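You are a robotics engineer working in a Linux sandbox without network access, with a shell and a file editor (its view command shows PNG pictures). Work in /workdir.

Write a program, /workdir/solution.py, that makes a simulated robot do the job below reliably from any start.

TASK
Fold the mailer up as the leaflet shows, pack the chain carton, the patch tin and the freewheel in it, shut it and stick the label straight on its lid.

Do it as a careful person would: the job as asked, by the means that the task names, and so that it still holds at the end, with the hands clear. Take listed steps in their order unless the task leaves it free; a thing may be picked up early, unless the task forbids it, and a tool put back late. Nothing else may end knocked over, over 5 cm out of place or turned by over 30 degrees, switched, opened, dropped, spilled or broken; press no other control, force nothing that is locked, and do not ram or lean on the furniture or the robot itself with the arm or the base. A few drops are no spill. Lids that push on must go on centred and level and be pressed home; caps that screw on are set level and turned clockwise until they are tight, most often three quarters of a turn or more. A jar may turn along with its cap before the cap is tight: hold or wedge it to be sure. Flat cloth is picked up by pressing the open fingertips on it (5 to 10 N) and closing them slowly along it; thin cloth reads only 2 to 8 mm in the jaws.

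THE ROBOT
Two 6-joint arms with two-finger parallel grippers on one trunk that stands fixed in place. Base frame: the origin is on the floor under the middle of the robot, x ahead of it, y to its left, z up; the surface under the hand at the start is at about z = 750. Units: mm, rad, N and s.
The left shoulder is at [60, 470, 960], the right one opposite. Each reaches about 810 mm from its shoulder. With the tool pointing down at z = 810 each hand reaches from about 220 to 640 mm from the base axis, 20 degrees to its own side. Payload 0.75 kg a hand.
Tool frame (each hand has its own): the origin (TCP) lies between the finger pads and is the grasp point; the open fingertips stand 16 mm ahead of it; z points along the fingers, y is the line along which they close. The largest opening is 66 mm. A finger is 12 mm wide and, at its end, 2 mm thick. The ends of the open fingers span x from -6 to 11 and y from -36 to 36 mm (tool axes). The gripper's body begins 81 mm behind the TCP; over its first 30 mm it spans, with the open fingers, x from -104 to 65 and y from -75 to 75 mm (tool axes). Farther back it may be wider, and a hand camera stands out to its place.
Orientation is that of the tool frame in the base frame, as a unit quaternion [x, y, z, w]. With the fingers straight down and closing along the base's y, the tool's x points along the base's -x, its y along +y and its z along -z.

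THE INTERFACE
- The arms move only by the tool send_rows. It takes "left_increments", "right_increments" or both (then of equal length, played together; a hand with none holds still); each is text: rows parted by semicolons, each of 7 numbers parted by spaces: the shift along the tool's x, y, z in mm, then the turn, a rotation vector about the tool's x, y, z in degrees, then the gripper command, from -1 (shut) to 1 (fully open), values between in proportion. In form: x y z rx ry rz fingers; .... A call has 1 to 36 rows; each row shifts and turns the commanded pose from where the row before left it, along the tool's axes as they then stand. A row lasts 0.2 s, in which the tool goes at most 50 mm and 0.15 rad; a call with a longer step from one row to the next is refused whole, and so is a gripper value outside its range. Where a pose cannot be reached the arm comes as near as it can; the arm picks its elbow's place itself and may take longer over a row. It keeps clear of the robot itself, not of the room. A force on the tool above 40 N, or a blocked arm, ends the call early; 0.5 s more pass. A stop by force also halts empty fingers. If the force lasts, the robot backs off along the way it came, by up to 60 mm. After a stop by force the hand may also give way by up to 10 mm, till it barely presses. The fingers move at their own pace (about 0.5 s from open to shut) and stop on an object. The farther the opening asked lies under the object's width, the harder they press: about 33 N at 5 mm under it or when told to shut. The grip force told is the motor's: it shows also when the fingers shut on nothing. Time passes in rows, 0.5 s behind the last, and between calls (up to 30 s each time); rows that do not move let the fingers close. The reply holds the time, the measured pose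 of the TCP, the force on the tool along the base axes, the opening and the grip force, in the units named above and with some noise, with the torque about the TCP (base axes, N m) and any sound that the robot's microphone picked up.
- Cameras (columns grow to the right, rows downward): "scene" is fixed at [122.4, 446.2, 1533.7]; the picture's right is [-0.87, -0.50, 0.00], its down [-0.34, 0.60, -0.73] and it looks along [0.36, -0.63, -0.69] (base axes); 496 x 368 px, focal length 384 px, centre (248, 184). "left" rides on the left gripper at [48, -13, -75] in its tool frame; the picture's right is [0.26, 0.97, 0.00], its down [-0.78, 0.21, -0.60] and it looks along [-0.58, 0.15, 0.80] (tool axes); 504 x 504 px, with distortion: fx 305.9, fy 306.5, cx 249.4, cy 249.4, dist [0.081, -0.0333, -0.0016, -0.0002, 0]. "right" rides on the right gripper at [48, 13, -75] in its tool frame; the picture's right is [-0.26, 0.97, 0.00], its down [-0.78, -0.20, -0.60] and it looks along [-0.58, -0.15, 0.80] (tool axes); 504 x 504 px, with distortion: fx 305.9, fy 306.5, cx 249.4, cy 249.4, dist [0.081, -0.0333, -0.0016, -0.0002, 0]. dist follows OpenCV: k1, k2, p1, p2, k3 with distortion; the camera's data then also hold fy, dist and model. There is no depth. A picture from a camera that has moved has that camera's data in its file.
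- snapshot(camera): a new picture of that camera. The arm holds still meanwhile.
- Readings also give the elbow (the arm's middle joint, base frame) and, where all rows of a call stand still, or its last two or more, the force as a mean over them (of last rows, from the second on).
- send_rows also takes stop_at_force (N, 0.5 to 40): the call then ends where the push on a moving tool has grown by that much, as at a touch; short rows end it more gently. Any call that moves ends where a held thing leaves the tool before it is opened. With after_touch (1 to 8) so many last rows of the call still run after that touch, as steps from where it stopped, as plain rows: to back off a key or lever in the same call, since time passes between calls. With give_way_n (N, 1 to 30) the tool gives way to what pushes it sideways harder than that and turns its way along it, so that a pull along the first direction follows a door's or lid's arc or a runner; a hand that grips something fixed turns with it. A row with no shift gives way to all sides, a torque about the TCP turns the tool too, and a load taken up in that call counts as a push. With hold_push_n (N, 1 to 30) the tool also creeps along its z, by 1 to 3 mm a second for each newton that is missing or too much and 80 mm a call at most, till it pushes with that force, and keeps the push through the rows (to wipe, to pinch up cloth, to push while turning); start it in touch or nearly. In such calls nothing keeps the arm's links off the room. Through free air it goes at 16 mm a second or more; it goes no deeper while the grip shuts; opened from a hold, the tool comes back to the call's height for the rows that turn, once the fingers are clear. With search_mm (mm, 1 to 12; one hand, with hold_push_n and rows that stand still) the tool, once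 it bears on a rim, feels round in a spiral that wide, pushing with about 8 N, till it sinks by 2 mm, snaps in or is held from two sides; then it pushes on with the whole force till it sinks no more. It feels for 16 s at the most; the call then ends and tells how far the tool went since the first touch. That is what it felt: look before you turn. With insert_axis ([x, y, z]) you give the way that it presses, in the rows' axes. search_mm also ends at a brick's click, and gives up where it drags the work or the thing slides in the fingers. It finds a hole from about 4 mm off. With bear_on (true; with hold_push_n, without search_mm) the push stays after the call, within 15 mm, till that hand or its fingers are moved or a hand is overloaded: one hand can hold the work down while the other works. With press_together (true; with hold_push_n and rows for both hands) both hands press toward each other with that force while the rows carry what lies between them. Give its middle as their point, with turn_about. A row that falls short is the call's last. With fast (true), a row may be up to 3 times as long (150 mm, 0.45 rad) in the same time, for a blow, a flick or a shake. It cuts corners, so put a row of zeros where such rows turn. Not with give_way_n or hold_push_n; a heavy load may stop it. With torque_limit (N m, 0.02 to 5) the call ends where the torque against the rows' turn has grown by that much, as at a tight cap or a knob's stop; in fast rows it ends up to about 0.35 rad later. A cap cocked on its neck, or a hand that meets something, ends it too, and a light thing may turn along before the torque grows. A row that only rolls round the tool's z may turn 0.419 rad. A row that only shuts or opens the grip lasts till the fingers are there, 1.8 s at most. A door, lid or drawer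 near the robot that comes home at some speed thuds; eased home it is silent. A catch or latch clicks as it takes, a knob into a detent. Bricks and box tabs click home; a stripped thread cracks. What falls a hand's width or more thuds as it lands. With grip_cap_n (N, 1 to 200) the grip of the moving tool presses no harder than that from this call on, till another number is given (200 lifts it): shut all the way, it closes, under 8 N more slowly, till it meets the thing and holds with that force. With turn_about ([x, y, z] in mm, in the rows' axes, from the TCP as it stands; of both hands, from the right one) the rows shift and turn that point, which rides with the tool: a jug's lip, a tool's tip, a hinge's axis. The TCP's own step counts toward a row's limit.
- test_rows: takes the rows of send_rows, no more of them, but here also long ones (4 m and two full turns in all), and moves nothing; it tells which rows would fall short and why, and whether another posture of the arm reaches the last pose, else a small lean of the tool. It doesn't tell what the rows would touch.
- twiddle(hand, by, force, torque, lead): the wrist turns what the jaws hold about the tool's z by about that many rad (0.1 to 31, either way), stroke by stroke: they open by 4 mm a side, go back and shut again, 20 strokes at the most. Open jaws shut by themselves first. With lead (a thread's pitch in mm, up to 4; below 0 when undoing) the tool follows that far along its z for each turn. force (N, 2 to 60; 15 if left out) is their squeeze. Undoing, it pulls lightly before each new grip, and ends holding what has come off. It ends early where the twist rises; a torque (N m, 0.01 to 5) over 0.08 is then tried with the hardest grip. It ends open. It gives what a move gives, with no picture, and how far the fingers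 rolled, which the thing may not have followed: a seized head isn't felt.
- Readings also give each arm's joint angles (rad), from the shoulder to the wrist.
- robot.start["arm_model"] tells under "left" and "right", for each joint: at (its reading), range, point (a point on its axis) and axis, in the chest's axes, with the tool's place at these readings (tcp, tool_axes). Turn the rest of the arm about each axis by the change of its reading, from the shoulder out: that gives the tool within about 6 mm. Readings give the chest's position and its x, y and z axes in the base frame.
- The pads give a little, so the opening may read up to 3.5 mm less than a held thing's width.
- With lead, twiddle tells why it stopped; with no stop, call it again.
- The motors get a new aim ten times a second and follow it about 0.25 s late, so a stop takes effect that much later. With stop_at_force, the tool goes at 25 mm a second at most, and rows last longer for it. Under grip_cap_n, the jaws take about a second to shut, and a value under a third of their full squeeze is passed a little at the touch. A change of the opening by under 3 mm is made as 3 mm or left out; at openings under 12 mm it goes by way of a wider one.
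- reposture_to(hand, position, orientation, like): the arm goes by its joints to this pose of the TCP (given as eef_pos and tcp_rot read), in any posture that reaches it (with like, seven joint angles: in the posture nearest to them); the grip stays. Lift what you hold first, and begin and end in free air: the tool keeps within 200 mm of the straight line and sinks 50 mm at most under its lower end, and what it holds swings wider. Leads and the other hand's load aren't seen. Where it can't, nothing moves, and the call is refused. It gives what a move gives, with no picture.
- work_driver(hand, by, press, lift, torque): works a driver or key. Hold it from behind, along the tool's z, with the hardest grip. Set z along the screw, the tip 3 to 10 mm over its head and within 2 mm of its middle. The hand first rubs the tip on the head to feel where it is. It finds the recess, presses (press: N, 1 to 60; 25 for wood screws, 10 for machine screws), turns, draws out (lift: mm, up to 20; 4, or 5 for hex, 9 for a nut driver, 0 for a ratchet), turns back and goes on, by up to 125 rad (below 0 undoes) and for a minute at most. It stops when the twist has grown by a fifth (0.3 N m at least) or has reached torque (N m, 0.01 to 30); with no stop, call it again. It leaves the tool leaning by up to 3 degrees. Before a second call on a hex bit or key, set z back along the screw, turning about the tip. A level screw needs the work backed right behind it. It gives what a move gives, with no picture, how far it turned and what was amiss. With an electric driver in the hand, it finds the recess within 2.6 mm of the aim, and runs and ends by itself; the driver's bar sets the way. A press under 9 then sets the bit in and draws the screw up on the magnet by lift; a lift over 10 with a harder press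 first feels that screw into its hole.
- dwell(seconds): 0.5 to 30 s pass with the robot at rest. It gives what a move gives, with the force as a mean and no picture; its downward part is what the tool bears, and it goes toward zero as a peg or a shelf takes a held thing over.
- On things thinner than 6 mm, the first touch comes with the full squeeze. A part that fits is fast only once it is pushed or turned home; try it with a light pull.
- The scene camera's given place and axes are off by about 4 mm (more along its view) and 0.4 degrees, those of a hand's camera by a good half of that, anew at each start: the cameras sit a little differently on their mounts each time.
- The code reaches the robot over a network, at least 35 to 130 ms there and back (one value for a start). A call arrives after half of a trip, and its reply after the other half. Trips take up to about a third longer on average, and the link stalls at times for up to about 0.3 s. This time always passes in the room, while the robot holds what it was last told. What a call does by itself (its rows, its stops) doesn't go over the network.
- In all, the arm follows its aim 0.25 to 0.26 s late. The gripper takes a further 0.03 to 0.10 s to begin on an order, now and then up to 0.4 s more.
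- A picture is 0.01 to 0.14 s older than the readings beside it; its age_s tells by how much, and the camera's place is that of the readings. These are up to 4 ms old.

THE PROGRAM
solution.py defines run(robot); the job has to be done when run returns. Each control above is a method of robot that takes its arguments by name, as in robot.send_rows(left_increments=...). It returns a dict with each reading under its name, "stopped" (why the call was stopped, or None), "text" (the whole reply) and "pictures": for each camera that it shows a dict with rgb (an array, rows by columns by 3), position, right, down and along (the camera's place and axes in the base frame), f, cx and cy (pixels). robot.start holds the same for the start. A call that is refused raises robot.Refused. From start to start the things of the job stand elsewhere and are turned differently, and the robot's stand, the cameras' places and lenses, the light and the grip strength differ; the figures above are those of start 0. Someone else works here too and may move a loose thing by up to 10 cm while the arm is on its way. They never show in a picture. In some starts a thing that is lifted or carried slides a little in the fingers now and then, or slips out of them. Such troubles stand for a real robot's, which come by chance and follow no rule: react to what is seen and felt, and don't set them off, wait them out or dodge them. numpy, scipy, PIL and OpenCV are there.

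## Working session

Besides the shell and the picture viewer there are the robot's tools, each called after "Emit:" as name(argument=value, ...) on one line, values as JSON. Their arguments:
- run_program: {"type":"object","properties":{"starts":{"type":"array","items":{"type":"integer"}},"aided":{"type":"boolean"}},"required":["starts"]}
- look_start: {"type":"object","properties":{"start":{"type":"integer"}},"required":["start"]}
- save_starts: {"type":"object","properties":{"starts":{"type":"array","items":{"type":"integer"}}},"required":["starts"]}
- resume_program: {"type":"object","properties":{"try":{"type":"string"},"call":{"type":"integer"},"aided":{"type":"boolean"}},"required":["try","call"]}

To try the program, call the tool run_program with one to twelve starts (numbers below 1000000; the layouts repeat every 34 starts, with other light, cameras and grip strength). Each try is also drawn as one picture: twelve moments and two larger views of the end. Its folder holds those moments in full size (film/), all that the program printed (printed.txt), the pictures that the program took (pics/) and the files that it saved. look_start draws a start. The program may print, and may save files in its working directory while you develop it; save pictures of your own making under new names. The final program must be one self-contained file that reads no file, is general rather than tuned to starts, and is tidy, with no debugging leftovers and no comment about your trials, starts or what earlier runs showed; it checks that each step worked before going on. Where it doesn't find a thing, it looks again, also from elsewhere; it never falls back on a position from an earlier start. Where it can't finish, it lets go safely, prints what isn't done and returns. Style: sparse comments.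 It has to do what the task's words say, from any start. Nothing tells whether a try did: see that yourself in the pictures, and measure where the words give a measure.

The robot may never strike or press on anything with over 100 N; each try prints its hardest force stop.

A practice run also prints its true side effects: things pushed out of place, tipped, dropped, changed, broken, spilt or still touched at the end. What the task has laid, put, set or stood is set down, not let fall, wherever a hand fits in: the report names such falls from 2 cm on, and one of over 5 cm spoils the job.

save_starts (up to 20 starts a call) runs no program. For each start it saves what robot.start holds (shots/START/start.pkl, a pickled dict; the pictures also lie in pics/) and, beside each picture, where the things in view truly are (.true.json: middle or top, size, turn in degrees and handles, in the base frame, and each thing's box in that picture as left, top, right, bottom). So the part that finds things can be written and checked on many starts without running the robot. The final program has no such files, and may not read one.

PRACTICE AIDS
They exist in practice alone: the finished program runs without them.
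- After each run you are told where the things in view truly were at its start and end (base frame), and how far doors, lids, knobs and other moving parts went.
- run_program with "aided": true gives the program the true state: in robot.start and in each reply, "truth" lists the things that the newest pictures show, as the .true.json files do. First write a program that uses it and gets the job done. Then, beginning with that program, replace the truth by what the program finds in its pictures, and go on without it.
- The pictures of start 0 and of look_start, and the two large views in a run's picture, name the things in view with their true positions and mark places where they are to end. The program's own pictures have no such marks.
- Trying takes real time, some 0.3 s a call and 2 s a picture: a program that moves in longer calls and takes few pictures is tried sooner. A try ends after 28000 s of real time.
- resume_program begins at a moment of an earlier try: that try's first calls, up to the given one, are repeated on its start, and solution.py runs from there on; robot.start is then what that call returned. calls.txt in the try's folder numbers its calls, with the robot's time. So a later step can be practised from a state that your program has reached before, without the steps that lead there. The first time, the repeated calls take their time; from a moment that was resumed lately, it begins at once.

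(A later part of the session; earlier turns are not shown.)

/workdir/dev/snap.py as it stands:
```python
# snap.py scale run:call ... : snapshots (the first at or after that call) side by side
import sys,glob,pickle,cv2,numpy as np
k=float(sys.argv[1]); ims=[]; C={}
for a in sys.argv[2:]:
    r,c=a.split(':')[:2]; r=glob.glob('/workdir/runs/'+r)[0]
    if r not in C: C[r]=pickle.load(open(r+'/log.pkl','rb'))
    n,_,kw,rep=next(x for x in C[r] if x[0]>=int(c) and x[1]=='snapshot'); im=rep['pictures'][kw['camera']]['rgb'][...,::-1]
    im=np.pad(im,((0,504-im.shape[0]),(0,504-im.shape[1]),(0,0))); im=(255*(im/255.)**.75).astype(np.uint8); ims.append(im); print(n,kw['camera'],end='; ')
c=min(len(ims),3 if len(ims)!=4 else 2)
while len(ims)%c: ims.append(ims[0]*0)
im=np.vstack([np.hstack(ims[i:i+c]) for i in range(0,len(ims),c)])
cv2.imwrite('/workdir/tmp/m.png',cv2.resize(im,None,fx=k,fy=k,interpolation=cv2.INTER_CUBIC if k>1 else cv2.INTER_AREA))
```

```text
truly, parts that move: mailer left inner wall turns from 90 (shut) to 0 (open) degrees: 0 at the start, 0 to 109.2 on the way, 92.4 at the end; mailer left wall top turns from 90 (shut) to 0 (open) degrees: 0 at the start, -0.1 to 98.4 on the way, 86.9 at the end; mailer right outer wall turns from 90 (shut) to 0 (open) degrees: -0 at the start, -0.1 to 91 on the way, 89.6 at the end; mailer right wall top turns from 90 (shut) to 0 (open) degrees: 0 at the start, -0.6 to 98.3 on the way, 85.7 at the end; mailer left outer wall turns from 90 (shut) to 0 (open) degrees: -0 at the start, -0 to 90.4 on the way, 89.6 at the end; mailer left front ear turns from 90 (shut) to 0 (open) degrees: -0 at the start, -51.2 to 151.3 on the way, 89.5 at the end; mailer right back ear turns from 90 (shut) to 0 (open) degrees: 0 at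 the start, -0.1 to 172 on the way, 89.5 at the end; mailer right inner wall turns from 90 (shut) to 0 (open) degrees: 0 at the start, 0 to 110.6 on the way, 93.7 at the end
!! 386 pack ('chain carton',): the chain carton is no longer where it was
!! 407 pack ('chain carton',): the chain carton is no longer where it was
END 550 1452.0 [370 -41 751 y-90 t0] BW91 FW89 LIW92 LLW96 LOW90 LWT87 L92 RIW94 RLW89 ROW90 RWT86 TF88

start 125: the program ran to its end; ended at 1494 s after 564 calls; force stops 1, the hardest at 40 N; side effects: none; picture: runs/110_start125/film.png
truly, at the start (base frame, mm): mailer middle [353.0, -85.0, 751.0], turned -101.0 degrees; chain carton middle [570.0, 89.0, 759.0], turned -40.0 degrees; mailer inside top [357.0, -86.0, 753.0], turned -101.0 degrees; patch tin middle [257.0, 144.0, 758.0], turned -96.0 degrees; freewheel middle [290.0, 233.0, 758.0], turned -175.0 degrees; label middle [588.0, -486.0, 825.0], turned -78.0 degrees; mailer right back ear middle [416.0, -215.0, 751.0], turned to 0.0 degrees (shut 90.0, open 0.0); mailer right wall top middle [323.0, -242.0, 751.0], turned to 0.0 degrees (shut 90.0, open 0.0); mailer right inner wall middle [316.0, -276.0, 751.0], turned to 0.0 degrees (shut 90.0, open 0.0); mailer right outer wall middle [329.0, -208.0, 751.0], turned to -0.0 degrees (shut 90.0, open 0.0); mailer right lid wing middle [505.0, -222.0, 751.0], turned to 0.0 degrees (shut 90.0, open 0.0); mailer left wall top middle [384.0, 72.0, 751.0], turned to 0.0 degrees (shut 90.0, open 0.0); mailer left outer wall middle [377.0, 37.0, 751.0], turned to -0.0 degrees (shut 90.0, open 0.0); mailer left inner wall middle [390.0, 105.0, 751.0], turned to 0.0 degrees (shut 90.0, open 0.0); mailer left front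 ear middle [290.0, 44.0, 751.0], turned to -0.0 degrees (shut 90.0, open 0.0); mailer back wall middle [440.0, -102.0, 751.0], turned to -0.0 degrees (shut 90.0, open 0.0)
truly, at the end (base frame, mm): mailer middle [357.0, -20.0, 751.0], turned -92.0 degrees; label middle [358.0, -42.0, 814.0], turned -93.0 degrees; mailer right wall top middle [354.0, -110.0, 814.0], turned to 91.4 degrees (shut 90.0, open 0.0); mailer right outer wall middle [353.0, -113.0, 783.0], turned to 89.6 degrees (shut 90.0, open 0.0); mailer right lid wing middle [355.0, -102.0, 789.0], turned to 89.0 degrees (shut 90.0, open 0.0); mailer right inner wall middle [354.0, -106.0, 783.0], turned to 88.0 degrees (shut 90.0, open 0.0); mailer left wall top middle [360.0, 71.0, 815.0], turned to 86.9 degrees (shut 90.0, open 0.0); mailer left outer wall middle [361.0, 74.0, 783.0], turned to 89.6 degrees (shut 90.0, open 0.0); mailer left inner wall middle [360.0, 67.0, 784.0], turned to 92.5 degrees (shut 90.0, open 0.0); mailer left lid wing middle [361.0, 59.0, 789.0], turned to 97.8 degrees (shut 90.0, open 0.0); mailer lid middle [358.0, -20.0, 812.0], turned to 91.5 degrees (shut 90.0, open 0.0); mailer back wall middle [413.0, -22.0, 783.0], turned to 90.9 degrees (shut 90.0, open 0.0); mailer tuck flap middle [303.0, -18.0, 782.0], turned to 88.1 degrees (shut 90.0, open 0.0); mailer front wall middle [300.0, -17.0, 783.0], turned to 89.4 degrees (shut 90.0, open 0.0); label feeder middle [627.0, -477.0, 787.0], turned -78.0 degrees
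truly, parts that move: mailer right back ear turns from 90 (shut) to 0 (open) degrees: 0 at the start, -0.1 to 172 on the way, 89.6 at the end; mailer right wall top turns from 90 (shut) to 0 (open) degrees: 0 at the start, 0 to 98.3 on the way, 91.4 at the end; mailer right inner wall turns from 90 (shut) to 0 (open) degrees: 0 at the start, 0 to 110.2 on the way, 88 at the end; mailer right outer wall turns from 90 (shut) to 0 (open) degrees: -0 at the start, -0 to 91 on the way, 89.6 at the end; mailer right lid wing turns from 90 (shut) to 0 (open) degrees: 0 at the start, 0 to 101.1 on the way, 89 at the end; mailer left wall top turns from 90 (shut) to 0 (open) degrees: 0 at the start, -0.1 to 99.2 on the way, 86.9 at the end; mailer left outer wall turns from 90 (shut) to 0 (open) degrees: -0 at the start, -0 to 90.4 on the way, 89.6 at the end; mailer left inner wall turns from 90 (shut) to 0 (open) degrees: 0 at the start, 0 to 109.8 on the way, 92.5 at the end
!! 459 shut (): the lid has sprung back
!! 545 stick_label (): stopped in row 4 (right hand): the force on the tool passed its limit at 40 N (the readings are from after the stop) (hand on the robot's body); the commanded pose is now the measured one
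END 564 1493.8 [357 -20 751 y-92 t0] BW91 FW89 LIW92 LLW98 LOW90 LWT87 L92 RIW88 RLW89 ROW90 RWT91 TF88

start 126: the program ran to its end; ended at 1268 s after 480 calls; force stops 0; side effects: none; picture: runs/110_start126/film.png
truly, at the start (base frame, mm): mailer middle [338.0, -70.0, 751.0], turned -101.0 degrees; chain carton middle [484.0, 123.0, 759.0], turned 102.0 degrees; mailer inside top [341.0, -71.0, 753.0], turned -101.0 degrees; patch tin middle [611.0, 98.0, 758.0], turned -39.0 degrees; freewheel middle [274.0, 225.0, 758.0], turned 48.0 degrees; label middle [397.0, -486.0, 825.0], turned -76.0 degrees; mailer right back ear middle [400.0, -200.0, 751.0], turned to 0.0 degrees (shut 90.0, open 0.0); mailer right outer wall middle [313.0, -193.0, 751.0], turned to -0.0 degrees (shut 90.0, open 0.0); mailer right wall top middle [306.0, -227.0, 751.0], turned to 0.0 degrees (shut 90.0, open 0.0); mailer right inner wall middle [300.0, -260.0, 751.0], turned to 0.0 degrees (shut 90.0, open 0.0); mailer left inner wall middle [375.0, 120.0, 751.0], turned to 0.0 degrees (shut 90.0, open 0.0); mailer right lid wing middle [489.0, -207.0, 751.0], turned to 0.0 degrees (shut 90.0, open 0.0); mailer left wall top middle [369.0, 87.0, 751.0], turned to 0.0 degrees (shut 90.0, open 0.0); mailer back wall middle [424.0, -87.0, 751.0], turned to -0.0 degrees (shut 90.0, open 0.0); mailer right front ear middle [230.0, -166.0, 751.0], turned to -0.0 degrees (shut 90.0, open 0.0); mailer left front ear middle [275.0, 60.0, 751.0], turned to -0.0 degrees (shut 90.0, open 0.0)
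truly, at the end (base frame, mm): label middle [377.0, -47.0, 814.0], turned -91.0 degrees; mailer right wall top middle [372.0, -114.0, 815.0], turned to 86.4 degrees (shut 90.0, open 0.0); mailer right outer wall middle [372.0, -117.0, 783.0], turned to 89.6 degrees (shut 90.0, open 0.0); mailer right lid wing middle [373.0, -106.0, 789.0], turned to 89.0 degrees (shut 90.0, open 0.0); mailer right inner wall middle [372.0, -110.0, 784.0], turned to 93.0 degrees (shut 90.0, open 0.0); mailer left wall top middle [374.0, 67.0, 815.0], turned to 89.7 degrees (shut 90.0, open 0.0); mailer left outer wall middle [374.0, 70.0, 783.0], turned to 89.6 degrees (shut 90.0, open 0.0); mailer left inner wall middle [374.0, 63.0, 784.0], turned to 89.7 degrees (shut 90.0, open 0.0); mailer left lid wing middle [375.0, 55.0, 789.0], turned to 98.0 degrees (shut 90.0, open 0.0); mailer lid middle [373.0, -23.0, 812.0], turned to 91.5 degrees (shut 90.0, open 0.0); label feeder middle [437.0, -476.0, 787.0], turned -75.0 degrees; mailer front wall middle [316.0, -23.0, 783.0], turned to 89.4 degrees (shut 90.0, open 0.0); mailer tuck flap middle [319.0, -23.0, 782.0], turned to 88.1 degrees (shut 90.0, open 0.0); mailer back wall middle [429.0, -24.0, 783.0], turned to 90.9 degrees (shut 90.0, open 0.0)
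truly, parts that move: mailer right back ear turns from 90 (shut) to 0 (open) degrees: 0 at the start, -0.1 to 172 on the way, 89.6 at the end; mailer right outer wall turns from 90 (shut) to 0 (open) degrees: -0 at the start, -0 to 91 on the way, 89.6 at the end; mailer right wall top turns from 90 (shut) to 0 (open) degrees: 0 at the start, -0.7 to 95.8 on the way, 86.4 at the end; mailer right inner wall turns from 90 (shut) to 0 (open) degrees: 0 at the start, 0 to 110.3 on the way, 93 at the end; mailer left inner wall turns from 90 (shut) to 0 (open) degrees: 0 at the start, 0 to 110.2 on the way, 89.7 at the end; mailer right lid wing turns from 90 (shut) to 0 (open) degrees: 0 at the start, 0 to 102.6 on the way, 89 at the end; mailer left wall top turns from 90 (shut) to 0 (open) degrees: 0 at the start, -0.1 to 98.2 on the way, 89.7 at the end; mailer back wall turns from 90 (shut) to 0 (open) degrees: -0 at the start, -0.1 to 91.2 on the way, 90.9 at the end
!! 461 stick_label (): a hand is stopped short of its aim
END 480 1267.6 [373 -23 751 y-91 t0] BW91 FW89 LIW90 LLW98 LOW90 LWT90 L92 RIW93 RLW89 ROW90 RWT86 TF88

start 127: the program ran to its end; ended at 1487 s after 552 calls; force stops 0; side effects: none; picture: runs/110_start127/film.png
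truly, at the start (base frame, mm): mailer middle [354.0, -143.0, 751.0], turned -83.0 degrees; chain carton middle [615.0, 101.0, 759.0], turned -46.0 degrees; mailer inside top [358.0, -143.0, 753.0], turned -83.0 degrees; patch tin middle [384.0, 142.0, 758.0], turned -111.0 degrees; freewheel middle [258.0, 150.0, 758.0], turned -17.0 degrees; label middle [488.0, -413.0, 825.0], turned -84.0 degrees; label feeder middle [528.0, -409.0, 787.0], turned -84.0 degrees; mailer left inner wall middle [331.0, 50.0, 751.0], turned to 0.0 degrees (shut 90.0, open 0.0); mailer right inner wall middle [376.0, -336.0, 751.0], turned to 0.0 degrees (shut 90.0, open 0.0); mailer left wall top middle [335.0, 16.0, 751.0], turned to 0.0 degrees (shut 90.0, open 0.0); mailer right wall top middle [372.0, -302.0, 751.0], turned to 0.0 degrees (shut 90.0, open 0.0); mailer right back ear middle [453.0, -247.0, 751.0], turned to 0.0 degrees (shut 90.0, open 0.0); mailer right outer wall middle [368.0, -267.0, 751.0], turned to -0.0 degrees (shut 90.0, open 0.0); mailer left outer wall middle [339.0, -19.0, 751.0], turned to -0.0 degrees (shut 90.0, open 0.0); mailer right lid wing middle [539.0, -228.0, 751.0], turned to 0.0 degrees (shut 90.0, open 0.0); mailer left back ear middle [426.0, -19.0, 751.0], turned to 0.0 degrees (shut 90.0, open 0.0)
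truly, at the end (base frame, mm): mailer middle [382.0, -39.0, 751.0], turned -89.0 degrees; label middle [386.0, -58.0, 814.0], turned -88.0 degrees; mailer right wall top middle [384.0, -129.0, 815.0], turned to 87.3 degrees (shut 90.0, open 0.0); mailer right outer wall middle [384.0, -133.0, 783.0], turned to 89.6 degrees (shut 90.0, open 0.0); mailer right lid wing middle [385.0, -122.0, 789.0], turned to 88.0 degrees (shut 90.0, open 0.0); mailer right inner wall middle [384.0, -126.0, 784.0], turned to 93.0 degrees (shut 90.0, open 0.0); mailer left wall top middle [380.0, 51.0, 814.0], turned to 94.2 degrees (shut 90.0, open 0.0); mailer lid middle [383.0, -39.0, 812.0], turned to 91.5 degrees (shut 90.0, open 0.0); mailer left outer wall middle [380.0, 54.0, 783.0], turned to 89.6 degrees (shut 90.0, open 0.0); mailer left inner wall middle [380.0, 47.0, 783.0], turned to 85.1 degrees (shut 90.0, open 0.0); mailer left lid wing middle [382.0, 41.0, 789.0], turned to 94.2 degrees (shut 90.0, open 0.0); mailer front wall middle [325.0, -40.0, 783.0], turned to 89.4 degrees (shut 90.0, open 0.0); mailer tuck flap middle [328.0, -40.0, 782.0], turned to 88.1 degrees (shut 90.0, open 0.0); label feeder middle [528.0, -409.0, 787.0], turned -84.0 degrees; mailer back wall middle [438.0, -38.0, 783.0], turned to 90.9 degrees (shut 90.0, open 0.0); mailer leaflet middle [781.0, -186.0, 883.0], turned -88.0 degrees
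truly, parts that move: mailer left inner wall turns from 90 (shut) to 0 (open) degrees: 0 at the start, 0 to 107.2 on the way, 85.1 at the end; mailer right inner wall turns from 90 (shut) to 0 (open) degrees: 0 at the start, 0 to 110.6 on the way, 93 at the end; mailer left wall top turns from 90 (shut) to 0 (open) degrees: 0 at the start, -0.1 to 98.6 on the way, 94.2 at the end; mailer right wall top turns from 90 (shut) to 0 (open) degrees: 0 at the start, -0.7 to 98 on the way, 87.3 at the end; mailer right back ear turns from 90 (shut) to 0 (open) degrees: 0 at the start, -0.1 to 172 on the way, 89.7 at the end; mailer right outer wall turns from 90 (shut) to 0 (open) degrees: -0 at the start, -0.1 to 91 on the way, 89.6 at the end; mailer left outer wall turns from 90 (shut) to 0 (open) degrees: -0 at the start, -0 to 90.4 on the way, 89.6 at the end; mailer right lid wing turns from 90 (shut) to 0 (open) degrees: 0 at the start, 0 to 103 on the way, 88 at the end
!! 408 pack ('chain carton',): the chain carton is no longer where it was
END 552 1486.4 [382 -39 751 y-89 t0] BW91 FW89 LIW85 LLW94 LOW90 LWT94 L92 RIW93 RLW88 ROW90 RWT87 TF88

start 128: the program ran to its end; ended at 1437 s after 535 calls; force stops 0; side effects: none; picture: runs/110_start128/film.png
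truly, at the start (base frame, mm): mailer middle [243.0, -110.0, 751.0], turned -75.0 degrees; chain carton middle [473.0, 103.0, 759.0], turned -89.0 degrees; mailer inside top [247.0, -109.0, 753.0], turned -75.0 degrees; patch tin middle [556.0, 261.0, 758.0], turned 48.0 degrees; freewheel middle [275.0, 197.0, 758.0], turned -154.0 degrees; label middle [509.0, -356.0, 825.0], turned -112.0 degrees; mailer left lid wing middle [386.0, 36.0, 751.0], turned to 0.0 degrees (shut 90.0, open 0.0); mailer left back ear middle [298.0, 23.0, 751.0], turned to 0.0 degrees (shut 90.0, open 0.0); mailer right back ear middle [356.0, -199.0, 751.0], turned to 0.0 degrees (shut 90.0, open 0.0); mailer left inner wall middle [194.0, 78.0, 751.0], turned to 0.0 degrees (shut 90.0, open 0.0); mailer right outer wall middle [275.0, -231.0, 751.0], turned to -0.0 degrees (shut 90.0, open 0.0); mailer right lid wing middle [439.0, -168.0, 751.0], turned to 0.0 degrees (shut 90.0, open 0.0); mailer right wall top middle [283.0, -265.0, 751.0], turned to 0.0 degrees (shut 90.0, open 0.0); mailer left wall top middle [203.0, 45.0, 751.0], turned to 0.0 degrees (shut 90.0, open 0.0); mailer right inner wall middle [292.0, -298.0, 751.0], turned to 0.0 degrees (shut 90.0, open 0.0); mailer left outer wall middle [211.0, 11.0, 751.0], turned to -0.0 degrees (shut 90.0, open 0.0)
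truly, at the end (base frame, mm): mailer middle [378.0, -43.0, 751.0], turned -90.0 degrees; label middle [381.0, -61.0, 814.0], turned -89.0 degrees; mailer right wall top middle [378.0, -134.0, 815.0], turned to 85.4 degrees (shut 90.0, open 0.0); mailer right outer wall middle [378.0, -137.0, 783.0], turned to 89.6 degrees (shut 90.0, open 0.0); mailer right lid wing middle [379.0, -126.0, 789.0], turned to 89.0 degrees (shut 90.0, open 0.0); mailer right inner wall middle [378.0, -130.0, 784.0], turned to 94.0 degrees (shut 90.0, open 0.0); mailer left wall top middle [377.0, 47.0, 815.0], turned to 80.7 degrees (shut 90.0, open 0.0); mailer lid middle [378.0, -43.0, 812.0], turned to 91.5 degrees (shut 90.0, open 0.0); mailer left outer wall middle [377.0, 50.0, 783.0], turned to 89.6 degrees (shut 90.0, open 0.0); mailer left inner wall middle [377.0, 43.0, 785.0], turned to 98.5 degrees (shut 90.0, open 0.0); label feeder middle [546.0, -371.0, 787.0], turned -112.0 degrees; mailer front wall middle [321.0, -44.0, 783.0], turned to 89.4 degrees (shut 90.0, open 0.0); mailer tuck flap middle [324.0, -44.0, 782.0], turned to 88.1 degrees (shut 90.0, open 0.0); mailer back wall middle [434.0, -43.0, 783.0], turned to 90.9 degrees (shut 90.0, open 0.0); mailer leaflet middle [745.0, -113.0, 883.0], turned -90.0 degrees
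truly, parts that move: mailer left lid wing turns from 90 (shut) to 0 (open) degrees: 0 at the start, -0.1 to 161.6 on the way, 95.7 at the end; mailer left back ear turns from 90 (shut) to 0 (open) degrees: 0 at the start, -0.1 to 172 on the way, 89.5 at the end; mailer right back ear turns from 90 (shut) to 0 (open) degrees: 0 at the start, -0.1 to 172 on the way, 89.6 at the end; mailer left inner wall turns from 90 (shut) to 0 (open) degrees: 0 at the start, 0 to 110.3 on the way, 98.5 at the end; mailer right outer wall turns from 90 (shut) to 0 (open) degrees: -0 at the start, -0 to 91 on the way, 89.6 at the end; mailer right lid wing turns from 90 (shut) to 0 (open) degrees: 0 at the start, 0 to 101.3 on the way, 89 at the end; mailer right wall top turns from 90 (shut) to 0 (open) degrees: 0 at the start, 0 to 98.2 on the way, 85.4 at the end; mailer left wall top turns from 90 (shut) to 0 (open) degrees: 0 at the start, -0.1 to 98.3 on the way, 80.7 at the end
!! 367 pack ('freewheel',): the freewheel has slipped out
END 535 1436.6 [378 -43 751 y-90 t0] BW91 FW89 LIW98 LOW90 LWT81 L92 RIW94 RLW89 ROW90 RWT85 TF88

start 129: the program ran to its end; ended at 1353 s after 514 calls; force stops 1, the hardest at 40 N; side effects: none; picture: runs/110_start129/film.png
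truly, at the start (base frame, mm): mailer middle [277.0, -207.0, 751.0], turned -64.0 degrees; chain carton middle [364.0, 179.0, 759.0], turned -116.0 degrees; mailer inside top [280.0, -206.0, 753.0], turned -64.0 degrees; patch tin middle [609.0, 38.0, 758.0], turned -112.0 degrees; freewheel middle [225.0, 251.0, 758.0], turned -160.0 degrees; label middle [454.0, -467.0, 825.0], turned -64.0 degrees; mailer right back ear middle [405.0, -272.0, 751.0], turned to 0.0 degrees (shut 90.0, open 0.0); mailer right outer wall middle [332.0, -319.0, 751.0], turned to -0.0 degrees (shut 90.0, open 0.0); mailer right wall top middle [348.0, -351.0, 751.0], turned to 0.0 degrees (shut 90.0, open 0.0); mailer left lid wing middle [386.0, -35.0, 751.0], turned to 0.0 degrees (shut 90.0, open 0.0); mailer right inner wall middle [363.0, -381.0, 751.0], turned to 0.0 degrees (shut 90.0, open 0.0); mailer right lid wing middle [480.0, -224.0, 751.0], turned to 0.0 degrees (shut 90.0, open 0.0); mailer back wall middle [356.0, -168.0, 751.0], turned to -0.0 degrees (shut 90.0, open 0.0); mailer left back ear middle [303.0, -66.0, 751.0], turned to 0.0 degrees (shut 90.0, open 0.0); mailer right front ear middle [250.0, -349.0, 751.0], turned to -0.0 degrees (shut 90.0, open 0.0); label feeder middle [490.0, -449.0, 787.0], turned -64.0 degrees
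truly, at the end (base frame, mm): label middle [380.0, -60.0, 814.0], turned -90.0 degrees; mailer right wall top middle [377.0, -132.0, 814.0], turned to 90.5 degrees (shut 90.0, open 0.0); mailer right outer wall middle [377.0, -135.0, 783.0], turned to 89.6 degrees (shut 90.0, open 0.0); mailer right lid wing middle [379.0, -124.0, 789.0], turned to 89.0 degrees (shut 90.0, open 0.0); mailer right inner wall middle [377.0, -128.0, 783.0], turned to 88.9 degrees (shut 90.0, open 0.0); mailer left wall top middle [380.0, 48.0, 815.0], turned to 86.7 degrees (shut 90.0, open 0.0); mailer lid middle [379.0, -42.0, 812.0], turned to 91.5 degrees (shut 90.0, open 0.0); mailer left outer wall middle [380.0, 52.0, 783.0], turned to 89.6 degrees (shut 90.0, open 0.0); mailer left inner wall middle [380.0, 45.0, 784.0], turned to 92.6 degrees (shut 90.0, open 0.0); mailer left lid wing middle [381.0, 39.0, 789.0], turned to 92.1 degrees (shut 90.0, open 0.0); mailer front wall middle [322.0, -41.0, 783.0], turned to 89.4 degrees (shut 90.0, open 0.0); mailer tuck flap middle [325.0, -41.0, 782.0], turned to 88.1 degrees (shut 90.0, open 0.0); label feeder middle [490.0, -449.0, 787.0], turned -64.0 degrees; mailer back wall middle [435.0, -43.0, 783.0], turned to 90.9 degrees (shut 90.0, open 0.0); mailer leaflet middle [733.0, -255.0, 883.0], turned -91.0 degrees
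truly, parts that move: mailer right back ear turns from 90 (shut) to 0 (open) degrees: 0 at the start, -0.1 to 172 on the way, 89.5 at the end; mailer right outer wall turns from 90 (shut) to 0 (open) degrees: -0 at the start, -0.1 to 91 on the way, 89.6 at the end; mailer right wall top turns from 90 (shut) to 0 (open) degrees: 0 at the start, -1 to 98.2 on the way, 90.5 at the end; mailer left lid wing turns from 90 (shut) to 0 (open) degrees: 0 at the start, 0 to 161.8 on the way, 92.1 at the end; mailer right inner wall turns from 90 (shut) to 0 (open) degrees: 0 at the start, -0.1 to 110.4 on the way, 88.9 at the end; mailer right lid wing turns from 90 (shut) to 0 (open) degrees: 0 at the start, -5.1 to 106.3 on the way, 89 at the end; mailer back wall turns from 90 (shut) to 0 (open) degrees: -0 at the start, -0.1 to 92.4 on the way, 90.9 at the end; mailer left back ear turns from 90 (shut) to 0 (open) degrees: 0 at the start, -0.1 to 172 on the way, 89.5 at the end
!! 346 pack ('freewheel',): stopped in row 9 (left hand): the force on the tool passed its limit at 40 N (the readings are from after the stop); the commanded pose is now the measured one
END 514 1353.2 [378 -40 751 y-91 t0] BW91 FW89 LIW93 LLW92 LOW90 LWT87 L92 RIW89 RLW89 ROW90 RWT90 TF88

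start 130: the program ran to its end; ended at 1206 s after 482 calls; force stops 0; side effects: none; picture: runs/110_start130/film.png
truly, at the start (base frame, mm): mailer middle [322.0, -151.0, 751.0], turned -88.0 degrees; chain carton middle [511.0, 102.0, 759.0], turned -170.0 degrees; mailer inside top [326.0, -151.0, 753.0], turned -88.0 degrees; patch tin middle [308.0, 213.0, 758.0], turned 15.0 degrees; freewheel middle [404.0, 311.0, 758.0], turned -5.0 degrees; label middle [433.0, -515.0, 825.0], turned -71.0 degrees; mailer left inner wall middle [316.0, 43.0, 751.0], turned to 0.0 degrees (shut 90.0, open 0.0); mailer front wall middle [234.0, -153.0, 751.0], turned to 0.0 degrees (shut 90.0, open 0.0); mailer left wall top middle [317.0, 9.0, 751.0], turned to 0.0 degrees (shut 90.0, open 0.0); mailer back wall middle [410.0, -148.0, 751.0], turned to -0.0 degrees (shut 90.0, open 0.0); mailer right outer wall middle [326.0, -276.0, 751.0], turned to -0.0 degrees (shut 90.0, open 0.0); mailer left outer wall middle [318.0, -26.0, 751.0], turned to -0.0 degrees (shut 90.0, open 0.0); mailer right front ear middle [239.0, -268.0, 751.0], turned to -0.0 degrees (shut 90.0, open 0.0); mailer left front ear middle [232.0, -39.0, 751.0], turned to -0.0 degrees (shut 90.0, open 0.0); mailer right back ear middle [412.0, -263.0, 751.0], turned to 0.0 degrees (shut 90.0, open 0.0); mailer right wall top middle [327.0, -310.0, 751.0], turned to 0.0 degrees (shut 90.0, open 0.0)
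truly, at the end (base frame, mm): mailer middle [348.0, -17.0, 751.0], turned -96.0 degrees; chain carton middle [345.0, -21.0, 779.0], turned -95.0 degrees; label middle [433.0, -515.0, 825.0], turned -71.0 degrees; mailer right lid wing middle [337.0, -99.0, 828.0], turned to 88.2 degrees (shut 90.0, open 0.0); mailer right wall top middle [339.0, -107.0, 815.0], turned to 87.2 degrees (shut 90.0, open 0.0); mailer right front ear middle [308.0, -104.0, 781.0], turned to 89.5 degrees (shut 90.0, open 0.0); mailer right inner wall middle [339.0, -103.0, 784.0], turned to 92.2 degrees (shut 90.0, open 0.0); mailer right outer wall middle [338.0, -110.0, 783.0], turned to 89.6 degrees (shut 90.0, open 0.0); mailer tuck flap middle [293.0, -12.0, 863.0], turned to 71.0 degrees (shut 90.0, open 0.0); mailer lid middle [360.0, -19.0, 847.0], turned to 53.7 degrees (shut 90.0, open 0.0); mailer front wall middle [292.0, -12.0, 783.0], turned to 90.6 degrees (shut 90.0, open 0.0); mailer back wall middle [404.0, -23.0, 783.0], turned to 90.1 degrees (shut 90.0, open 0.0); mailer left lid wing middle [355.0, 62.0, 828.0], turned to 95.4 degrees (shut 90.0, open 0.0); mailer left wall top middle [357.0, 72.0, 814.0], turned to 91.5 degrees (shut 90.0, open 0.0); mailer left inner wall middle [357.0, 69.0, 783.0], turned to 87.8 degrees (shut 90.0, open 0.0); mailer left outer wall middle [358.0, 76.0, 783.0], turned to 89.6 degrees (shut 90.0, open 0.0)
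truly, parts that move: mailer left inner wall turns from 90 (shut) to 0 (open) degrees: 0 at the start, 0 to 110.9 on the way, 87.8 at the end; mailer front wall turns from 90 (shut) to 0 (open) degrees: 0 at the start, 0 to 156.8 on the way, 90.6 at the end; mailer left wall top turns from 90 (shut) to 0 (open) degrees: 0 at the start, -0.1 to 91.9 on the way, 91.5 at the end; mailer back wall turns from 90 (shut) to 0 (open) degrees: -0 at the start, -0.1 to 91.2 on the way, 90.1 at the end; mailer right outer wall turns from 90 (shut) to 0 (open) degrees: -0 at the start, -0.1 to 91 on the way, 89.6 at the end; mailer left outer wall turns from 90 (shut) to 0 (open) degrees: -0 at the start, -0 to 90.4 on the way, 89.6 at the end; mailer right front ear turns from 90 (shut) to 0 (open) degrees: -0 at the start, -64.7 to 154.1 on the way, 89.5 at the end; mailer left front ear turns from 90 (shut) to 0 (open) degrees: -0 at the start, -65.4 to 151.3 on the way, 89.5 at the end
!! 452 shut (): the lid has sprung back
!! 462 shut (): the card is not between the fingers
!! 472 shut (): the card is not between the fingers
!! 482 shut (): the card is not between the fingers
FAILED 482 the card is not between the fingers ['close', 'work', 'shut']
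END 482 1206.2 [348 -17 751 y-96 t0] BW90 FW91 LLW95 LOW90 LWT92 L54 RFE90 RIW92 RLW88 ROW90 RWT87 TF71

start 131: the program ran to its end; ended at 1374 s after 516 calls; force stops 0; side effects: none; picture: runs/110_start131/film.png
truly, at the start (base frame, mm): mailer middle [308.0, -129.0, 751.0], turned -100.0 degrees; chain carton middle [505.0, 176.0, 759.0], turned 30.0 degrees; mailer inside top [312.0, -129.0, 753.0], turned -100.0 degrees; patch tin middle [336.0, 324.0, 758.0], turned -144.0 degrees; freewheel middle [271.0, 162.0, 758.0], turned 32.0 degrees; label middle [535.0, -447.0, 825.0], turned -78.0 degrees; mailer back wall middle [395.0, -144.0, 751.0], turned to -0.0 degrees (shut 90.0, open 0.0); mailer right back ear middle [373.0, -257.0, 751.0], turned to 0.0 degrees (shut 90.0, open 0.0); mailer left inner wall middle [342.0, 62.0, 751.0], turned to 0.0 degrees (shut 90.0, open 0.0); mailer lid middle [480.0, -159.0, 751.0], turned to -0.0 degrees (shut 90.0, open 0.0); mailer left wall top middle [336.0, 29.0, 751.0], turned to 0.0 degrees (shut 90.0, open 0.0); mailer right outer wall middle [286.0, -252.0, 751.0], turned to -0.0 degrees (shut 90.0, open 0.0); mailer right lid wing middle [462.0, -263.0, 751.0], turned to 0.0 degrees (shut 90.0, open 0.0); mailer right wall top middle [280.0, -286.0, 751.0], turned to 0.0 degrees (shut 90.0, open 0.0); mailer left outer wall middle [330.0, -6.0, 751.0], turned to -0.0 degrees (shut 90.0, open 0.0); mailer left back ear middle [413.0, -31.0, 751.0], turned to 0.0 degrees (shut 90.0, open 0.0)
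truly, at the end (base frame, mm): label middle [378.0, -60.0, 814.0], turned -88.0 degrees; mailer right wall top middle [379.0, -130.0, 815.0], turned to 87.1 degrees (shut 90.0, open 0.0); mailer right outer wall middle [379.0, -133.0, 783.0], turned to 89.6 degrees (shut 90.0, open 0.0); mailer right lid wing middle [379.0, -122.0, 789.0], turned to 89.0 degrees (shut 90.0, open 0.0); mailer right inner wall middle [378.0, -126.0, 784.0], turned to 92.3 degrees (shut 90.0, open 0.0); mailer left wall top middle [371.0, 50.0, 815.0], turned to 84.8 degrees (shut 90.0, open 0.0); mailer left outer wall middle [370.0, 53.0, 783.0], turned to 89.6 degrees (shut 90.0, open 0.0); mailer lid middle [375.0, -40.0, 812.0], turned to 91.5 degrees (shut 90.0, open 0.0); mailer left inner wall middle [371.0, 46.0, 784.0], turned to 94.6 degrees (shut 90.0, open 0.0); mailer left lid wing middle [372.0, 41.0, 789.0], turned to 92.4 degrees (shut 90.0, open 0.0); mailer front wall middle [318.0, -43.0, 783.0], turned to 89.4 degrees (shut 90.0, open 0.0); mailer tuck flap middle [321.0, -42.0, 782.0], turned to 88.1 degrees (shut 90.0, open 0.0); mailer back wall middle [430.0, -37.0, 783.0], turned to 90.9 degrees (shut 90.0, open 0.0); label feeder middle [576.0, -439.0, 787.0], turned -78.0 degrees; mailer leaflet middle [712.0, -130.0, 883.0], turned -92.0 degrees
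truly, parts that move: mailer back wall turns from 90 (shut) to 0 (open) degrees: -0 at the start, -0.1 to 91.2 on the way, 90.9 at the end; mailer right back ear turns from 90 (shut) to 0 (open) degrees: 0 at the start, -0.1 to 172 on the way, 89.5 at the end; mailer left inner wall turns from 90 (shut) to 0 (open) degrees: 0 at the start, 0 to 107 on the way, 94.6 at the end; mailer lid turns from 90 (shut) to 0 (open) degrees: -0 at the start, -30.2 to 91.5 on the way, 91.5 at the end; mailer left wall top turns from 90 (shut) to 0 (open) degrees: 0 at the start, -0.1 to 98.9 on the way, 84.8 at the end; mailer right outer wall turns from 90 (shut) to 0 (open) degrees: -0 at the start, -0 to 91 on the way, 89.6 at the end; mailer right lid wing turns from 90 (shut) to 0 (open) degrees: 0 at the start, -0.2 to 101 on the way, 89 at the end; mailer right wall top turns from 90 (shut) to 0 (open) degrees: 0 at the start, -1.4 to 98 on the way, 87.1 at the end
!! 373 pack ('chain carton',): the chain carton is no longer where it was
END 516 1373.6 [375 -39 751 y-87 t0] BW91 FW89 LIW95 LLW92 LOW90 LWT85 L92 RIW92 RLW89 ROW90 RWT87 TF88

start 142: the program ran to its end; ended at 307 s after 129 calls; force stops 0; side effects: none; picture: runs/110_start142/film.png
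truly, at the start (base frame, mm): mailer middle [386.0, -155.0, 751.0], turned -93.0 degrees; chain carton middle [546.0, 124.0, 759.0], turned -148.0 degrees; mailer inside top [390.0, -155.0, 753.0], turned -93.0 degrees; patch tin middle [636.0, 251.0, 758.0], turned 63.0 degrees; freewheel middle [388.0, 163.0, 758.0], turned -174.0 degrees; label middle [401.0, -515.0, 825.0], turned -99.0 degrees; mailer left inner wall middle [396.0, 39.0, 751.0], turned to 0.0 degrees (shut 90.0, open 0.0); mailer left wall top middle [394.0, 5.0, 751.0], turned to 0.0 degrees (shut 90.0, open 0.0); mailer left front ear middle [305.0, -36.0, 751.0], turned to -0.0 degrees (shut 90.0, open 0.0); mailer left outer wall middle [392.0, -30.0, 751.0], turned to -0.0 degrees (shut 90.0, open 0.0); mailer left back ear middle [478.0, -44.0, 751.0], turned to 0.0 degrees (shut 90.0, open 0.0); mailer right outer wall middle [379.0, -280.0, 751.0], turned to -0.0 degrees (shut 90.0, open 0.0); mailer right wall top middle [378.0, -314.0, 751.0], turned to 0.0 degrees (shut 90.0, open 0.0); mailer right inner wall middle [376.0, -349.0, 751.0], turned to 0.0 degrees (shut 90.0, open 0.0); mailer right back ear middle [466.0, -274.0, 751.0], turned to 0.0 degrees (shut 90.0, open 0.0); mailer right front ear middle [293.0, -265.0, 751.0], turned to -0.0 degrees (shut 90.0, open 0.0)
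truly, at the end (base frame, mm): mailer middle [386.0, -155.0, 751.0], turned -93.0 degrees; chain carton middle [546.0, 124.0, 759.0], turned -148.0 degrees; mailer inside top [390.0, -155.0, 753.0], turned -93.0 degrees; patch tin middle [636.0, 251.0, 758.0], turned 63.0 degrees; freewheel middle [388.0, 163.0, 758.0], turned -174.0 degrees; label middle [401.0, -515.0, 825.0], turned -99.0 degrees; mailer right inner wall middle [376.0, -349.0, 751.0], turned to 0.0 degrees (shut 90.0, open 0.0); mailer right wall top middle [378.0, -314.0, 751.0], turned to 0.0 degrees (shut 90.0, open 0.0); mailer right outer wall middle [379.0, -280.0, 751.0], turned to -0.0 degrees (shut 90.0, open 0.0); mailer right back ear middle [466.0, -274.0, 751.0], turned to 0.0 degrees (shut 90.0, open 0.0); label feeder middle [441.0, -521.0, 787.0], turned -99.0 degrees; mailer right front ear middle [293.0, -265.0, 751.0], turned to -0.0 degrees (shut 90.0, open 0.0); mailer right lid wing middle [555.0, -269.0, 751.0], turned to 0.0 degrees (shut 90.0, open 0.0); mailer back wall middle [474.0, -159.0, 751.0], turned to -0.0 degrees (shut 90.0, open 0.0); mailer front wall middle [298.0, -150.0, 751.0], turned to 0.0 degrees (shut 90.0, open 0.0); mailer lid middle [560.0, -164.0, 751.0], turned to -0.0 degrees (shut 90.0, open 0.0)
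truly, parts that move: mailer left inner wall turns from 90 (shut) to 0 (open) degrees: 0 at the start, 0 to 0 on the way, 0 at the end; mailer left wall top turns from 90 (shut) to 0 (open) degrees: 0 at the start, 0 to 0 on the way, 0 at the end; mailer left front ear turns from 90 (shut) to 0 (open) degrees: -0 at the start, -0 to -0 on the way, -0 at the end; mailer left outer wall turns from 90 (shut) to 0 (open) degrees: -0 at the start, -0 to -0 on the way, -0 at the end; mailer left back ear turns from 90 (shut) to 0 (open) degrees: 0 at the start, 0 to 0 on the way, 0 at the end; mailer right outer wall turns from 90 (shut) to 0 (open) degrees: -0 at the start, -0 to -0 on the way, -0 at the end; mailer right wall top turns from 90 (shut) to 0 (open) degrees: 0 at the start, 0 to 0 on the way, 0 at the end; mailer right inner wall turns from 90 (shut) to 0 (open) degrees: 0 at the start, 0 to 0 on the way, 0 at the end
!! 19 lay_out (): the flat mailer is not to be seen
!! 41 lay_out (): the flat mailer is not to be seen
!! 63 lay_out (): the flat mailer is not to be seen
!! 85 lay_out (): the flat mailer is not to be seen
!! 107 lay_out (): the flat mailer is not to be seen
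!! 129 lay_out (): the flat mailer is not to be seen
FAILED 129 the flat mailer is not to be seen ['fold', 'work', 'lay_out']
END 129 306.5 [386 -155 751 y-93 t0]

start 154: the program ran to its end; ended at 1335 s after 496 calls; force stops 0; side effects: none; picture: runs/110_start154/film.png
truly, at the start (base frame, mm): mailer middle [361.0, -159.0, 751.0], turned -96.0 degrees; chain carton middle [495.0, 85.0, 759.0], turned -65.0 degrees; mailer inside top [365.0, -160.0, 753.0], turned -96.0 degrees; patch tin middle [388.0, 229.0, 758.0], turned 87.0 degrees; freewheel middle [301.0, 275.0, 758.0], turned 52.0 degrees; label middle [474.0, -525.0, 825.0], turned -80.0 degrees; mailer left front ear middle [287.0, -35.0, 751.0], turned to -0.0 degrees (shut 90.0, open 0.0); mailer left inner wall middle [382.0, 34.0, 751.0], turned to 0.0 degrees (shut 90.0, open 0.0); mailer left wall top middle [378.0, 0.0, 751.0], turned to 0.0 degrees (shut 90.0, open 0.0); mailer right outer wall middle [347.0, -284.0, 751.0], turned to -0.0 degrees (shut 90.0, open 0.0); mailer left outer wall middle [375.0, -35.0, 751.0], turned to -0.0 degrees (shut 90.0, open 0.0); mailer right wall top middle [343.0, -318.0, 751.0], turned to 0.0 degrees (shut 90.0, open 0.0); mailer right back ear middle [434.0, -283.0, 751.0], turned to 0.0 degrees (shut 90.0, open 0.0); mailer right inner wall middle [340.0, -352.0, 751.0], turned to 0.0 degrees (shut 90.0, open 0.0); mailer front wall middle [274.0, -150.0, 751.0], turned to 0.0 degrees (shut 90.0, open 0.0); mailer back wall middle [449.0, -169.0, 751.0], turned to -0.0 degrees (shut 90.0, open 0.0)
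truly, at the end (base frame, mm): label middle [381.0, -50.0, 814.0], turned -93.0 degrees; mailer right wall top middle [372.0, -120.0, 815.0], turned to 87.5 degrees (shut 90.0, open 0.0); mailer right outer wall middle [372.0, -123.0, 783.0], turned to 89.6 degrees (shut 90.0, open 0.0); mailer right lid wing middle [374.0, -112.0, 789.0], turned to 89.0 degrees (shut 90.0, open 0.0); mailer right inner wall middle [373.0, -116.0, 784.0], turned to 91.8 degrees (shut 90.0, open 0.0); mailer left wall top middle [377.0, 60.0, 815.0], turned to 83.1 degrees (shut 90.0, open 0.0); mailer left outer wall middle [377.0, 64.0, 783.0], turned to 89.6 degrees (shut 90.0, open 0.0); mailer left inner wall middle [376.0, 57.0, 784.0], turned to 96.2 degrees (shut 90.0, open 0.0); mailer lid middle [375.0, -30.0, 812.0], turned to 91.5 degrees (shut 90.0, open 0.0); mailer front wall middle [318.0, -28.0, 783.0], turned to 89.4 degrees (shut 90.0, open 0.0); mailer tuck flap middle [321.0, -28.0, 782.0], turned to 88.1 degrees (shut 90.0, open 0.0); mailer back wall middle [430.0, -31.0, 783.0], turned to 90.9 degrees (shut 90.0, open 0.0); label feeder middle [516.0, -518.0, 787.0], turned -80.0 degrees; mailer leaflet middle [751.0, -228.0, 883.0], turned -92.0 degrees
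truly, parts that move: mailer left front ear turns from 90 (shut) to 0 (open) degrees: -0 at the start, -63.1 to 150.8 on the way, 89.5 at the end; mailer left inner wall turns from 90 (shut) to 0 (open) degrees: 0 at the start, 0 to 110.4 on the way, 96.2 at the end; mailer left wall top turns from 90 (shut) to 0 (open) degrees: 0 at the start, -0.1 to 98.4 on the way, 83.1 at the end; mailer right outer wall turns from 90 (shut) to 0 (open) degrees: -0 at the start, -0.1 to 91 on the way, 89.6 at the end; mailer left outer wall turns from 90 (shut) to 0 (open) degrees: -0 at the start, -0 to 90.4 on the way, 89.6 at the end; mailer right wall top turns from 90 (shut) to 0 (open) degrees: 0 at the start, -0.4 to 98.2 on the way, 87.5 at the end; mailer right back ear turns from 90 (shut) to 0 (open) degrees: 0 at the start, -0.1 to 172 on the way, 89.6 at the end; mailer right inner wall turns from 90 (shut) to 0 (open) degrees: 0 at the start, 0 to 110.3 on the way, 91.8 at the end
!! 46 lay_out (): the chain carton is no longer where it was
END 496 1335.2 [374 -28 751 y-91 t0] BW91 FW89 LIW96 LOW90 LWT83 L92 RIW92 RLW89 ROW90 RWT88 TF88
```

```bash
cd /workdir; sed -n 40,118p src/b_flat.py; python dev/snap.py .6 110_start142:3 110_start142:5 110_start142:7 110_start142:9 110_start142:12 110_start142:14 110_start142:16 110_start142:18
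```

```text
        self.xyt = vec(x, y, yaw)
        self.origin, self.R = vec(x, y, TABLE), expm(EZ * yaw)

    def __call__(self, p):
        return self.origin + np.asarray(p, float) @ self.R.T

    def flat(self, uv, z=CARD):
        return self.origin + uv @ self.R[:, :2].T + EZ * z

    def local(self, p):
        return (p - self.origin) @ self.R


def card_contrast(pic):
    """Log brightness in which card stands out from wood, and where either is in view."""
    rgb = pic['rgb'].astype(np.float32) + 8
    soft = cv2.GaussianBlur(rgb, (0, 0), 1.5)
    brown = ((np.log(soft[..., 0] / soft[..., 2]) > .24) & (soft[..., 0] > 60)).astype(np.uint8)
    brown = cv2.morphologyEx(brown, cv2.MORPH_CLOSE, np.ones((9, 9), np.uint8))
    brown = cv2.erode(brown, np.ones((5, 5), np.uint8), borderValue=0)
    return np.log(rgb[..., 2] * .7 + rgb[..., 1] * .3), brown.astype(np.float32)


def search_blank(pic, pose, guess, reach, turn, count=1):
    """The likeliest places of the flat blank round a guess, by its outline."""
    grey, usable = card_contrast(pic)
    res, k = 3.0, int(reach / 3)
    axis = np.arange(-110 - k, 111 + k) * res
    px = project(pic, guess.flat(np.stack(np.meshgrid(axis, axis), -1)), pose)
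    seen = cv2.erode((sample(usable, px) > .99).astype(np.uint8), np.ones((3, 3), np.uint8))
    gy, gx = np.gradient(sample(cv2.GaussianBlur(grey, (0, 0), 1.0), px))
    weight = seen / (np.hypot(gx, gy) + .05)
    gx, gy = (cv2.GaussianBlur(g * weight, (0, 0), 1.5) for g in (gx, gy))
    found = []
    for a in np.radians(np.arange(-turn, turn + .1, 2)):
        R = expm(EZ * a)[:2, :2]
        cells = np.round(MARKS[MARK_KINDS == RIM] @ R.T / res).astype(int) + 110
        score = np.zeros((2 * k + 1, 2 * k + 1), np.float32)
        for (i, j), n in zip(cells, MARK_NORMALS[MARK_KINDS == RIM] @ R.T):
            score -= gx[j:j + 2 * k + 1, i:i + 2 * k + 1] * n[0] + gy[j:j + 2 * k + 1, i:i + 2 * k + 1] * n[1]
        j, i = np.unravel_index(score.argmax(), score.shape)
        found.append((score[j, i], Place(*guess.flat(vec(i - k, j - k) * res)[:2], guess.xyt[2] + a)))
    return [place for _, place in sorted(found, key=lambda f: -f[0])[:count]]


def fit_camera(pic, pose, place, radii=(14, 10, 6, 4, 3, 2.5)):
    """The camera pose that puts the blank's lines on those in the picture, its weight, and the share that fits."""
    grey, usable = card_contrast(pic)
    grey = cv2.GaussianBlur(grey, (0, 0), .7)
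    along = MARK_NORMALS[:, ::-1] * [1, -1]
    origin, rows = pose[0], np.arange(len(MARKS))
    for radius in radii:
        s = np.linspace(-1, 1, 41) * (radius + 3)
        ds = s[1] - s[0]
        uv = (MARKS[:, None, None] + s[:, None, None] * MARK_NORMALS[:, None, None]
              + np.linspace(-2.5, 2.5, 5)[:, None] * along[:, None, None])
        px = project(pic, place.flat(uv), pose)
        profile, seen = sample(grey, px).mean(2), sample(usable, px).min(2) > .9
        step = -gaussian_filter1d(profile, .8 / ds, order=1, mode='nearest') / ds
        line = gaussian_filter1d(profile, 1.5 / ds, order=2, mode='nearest', truncate=6) / ds ** 2 * 2
        r = np.where((MARK_KINDS == RIM)[:, None], step, line) * (np.abs(s) <= radius) * seen
        k = np.clip(r.argmax(1), 1, len(s) - 2)
        a, b, c = r[rows, k - 1], r[rows, k], r[rows, k + 1]
        seen = seen[:, 14:27].all(1)
        good = (a > 0) & (c > 0) & (b > np.where(MARK_KINDS == CREASE, .008, .025)) & seen
        good &= (MARK_KINDS != CREASE) | (radius < 7)
        if good.sum() < 20:
            return pose, np.zeros((6, 6)), 0, 0.0
        offset = s[k] + ds * .5 * (a - c) / np.minimum(a - 2 * b + c, -1e-9)
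        X = place.flat(MARKS[good])
        hit = project(pic, place.flat((MARKS + offset[:, None] * MARK_NORMALS)[good]), pose)
        t = project(pic, place.flat((MARKS + along)[good]), pose) - project(pic, X, pose)
        normal = t[:, ::-1] * [1, -1] / np.maximum(np.linalg.norm(t, axis=1), 1e-9)[:, None]
        fit = least_squares(
            lambda x: np.r_[((project(pic, X, nudge(pose, x)) - hit) * normal).sum(1), (pose[0] + x[:3] - origin) / 60],
            np.zeros(6), x_scale=[1, 1, 1, .003, .003, .003], loss='cauchy', f_scale=radius / 5, max_nfev=15)
        pose = nudge(pose, fit.x)
    fitting = int((np.abs(fit.fun[:-3]) < .8).sum())
    return pose, fit.jac.T @ fit.jac, fitting, fitting / seen.sum()
3 right; 5 right; 7 right; 9 right; 12 left; 14 left; 16 left; 18 left; 
```

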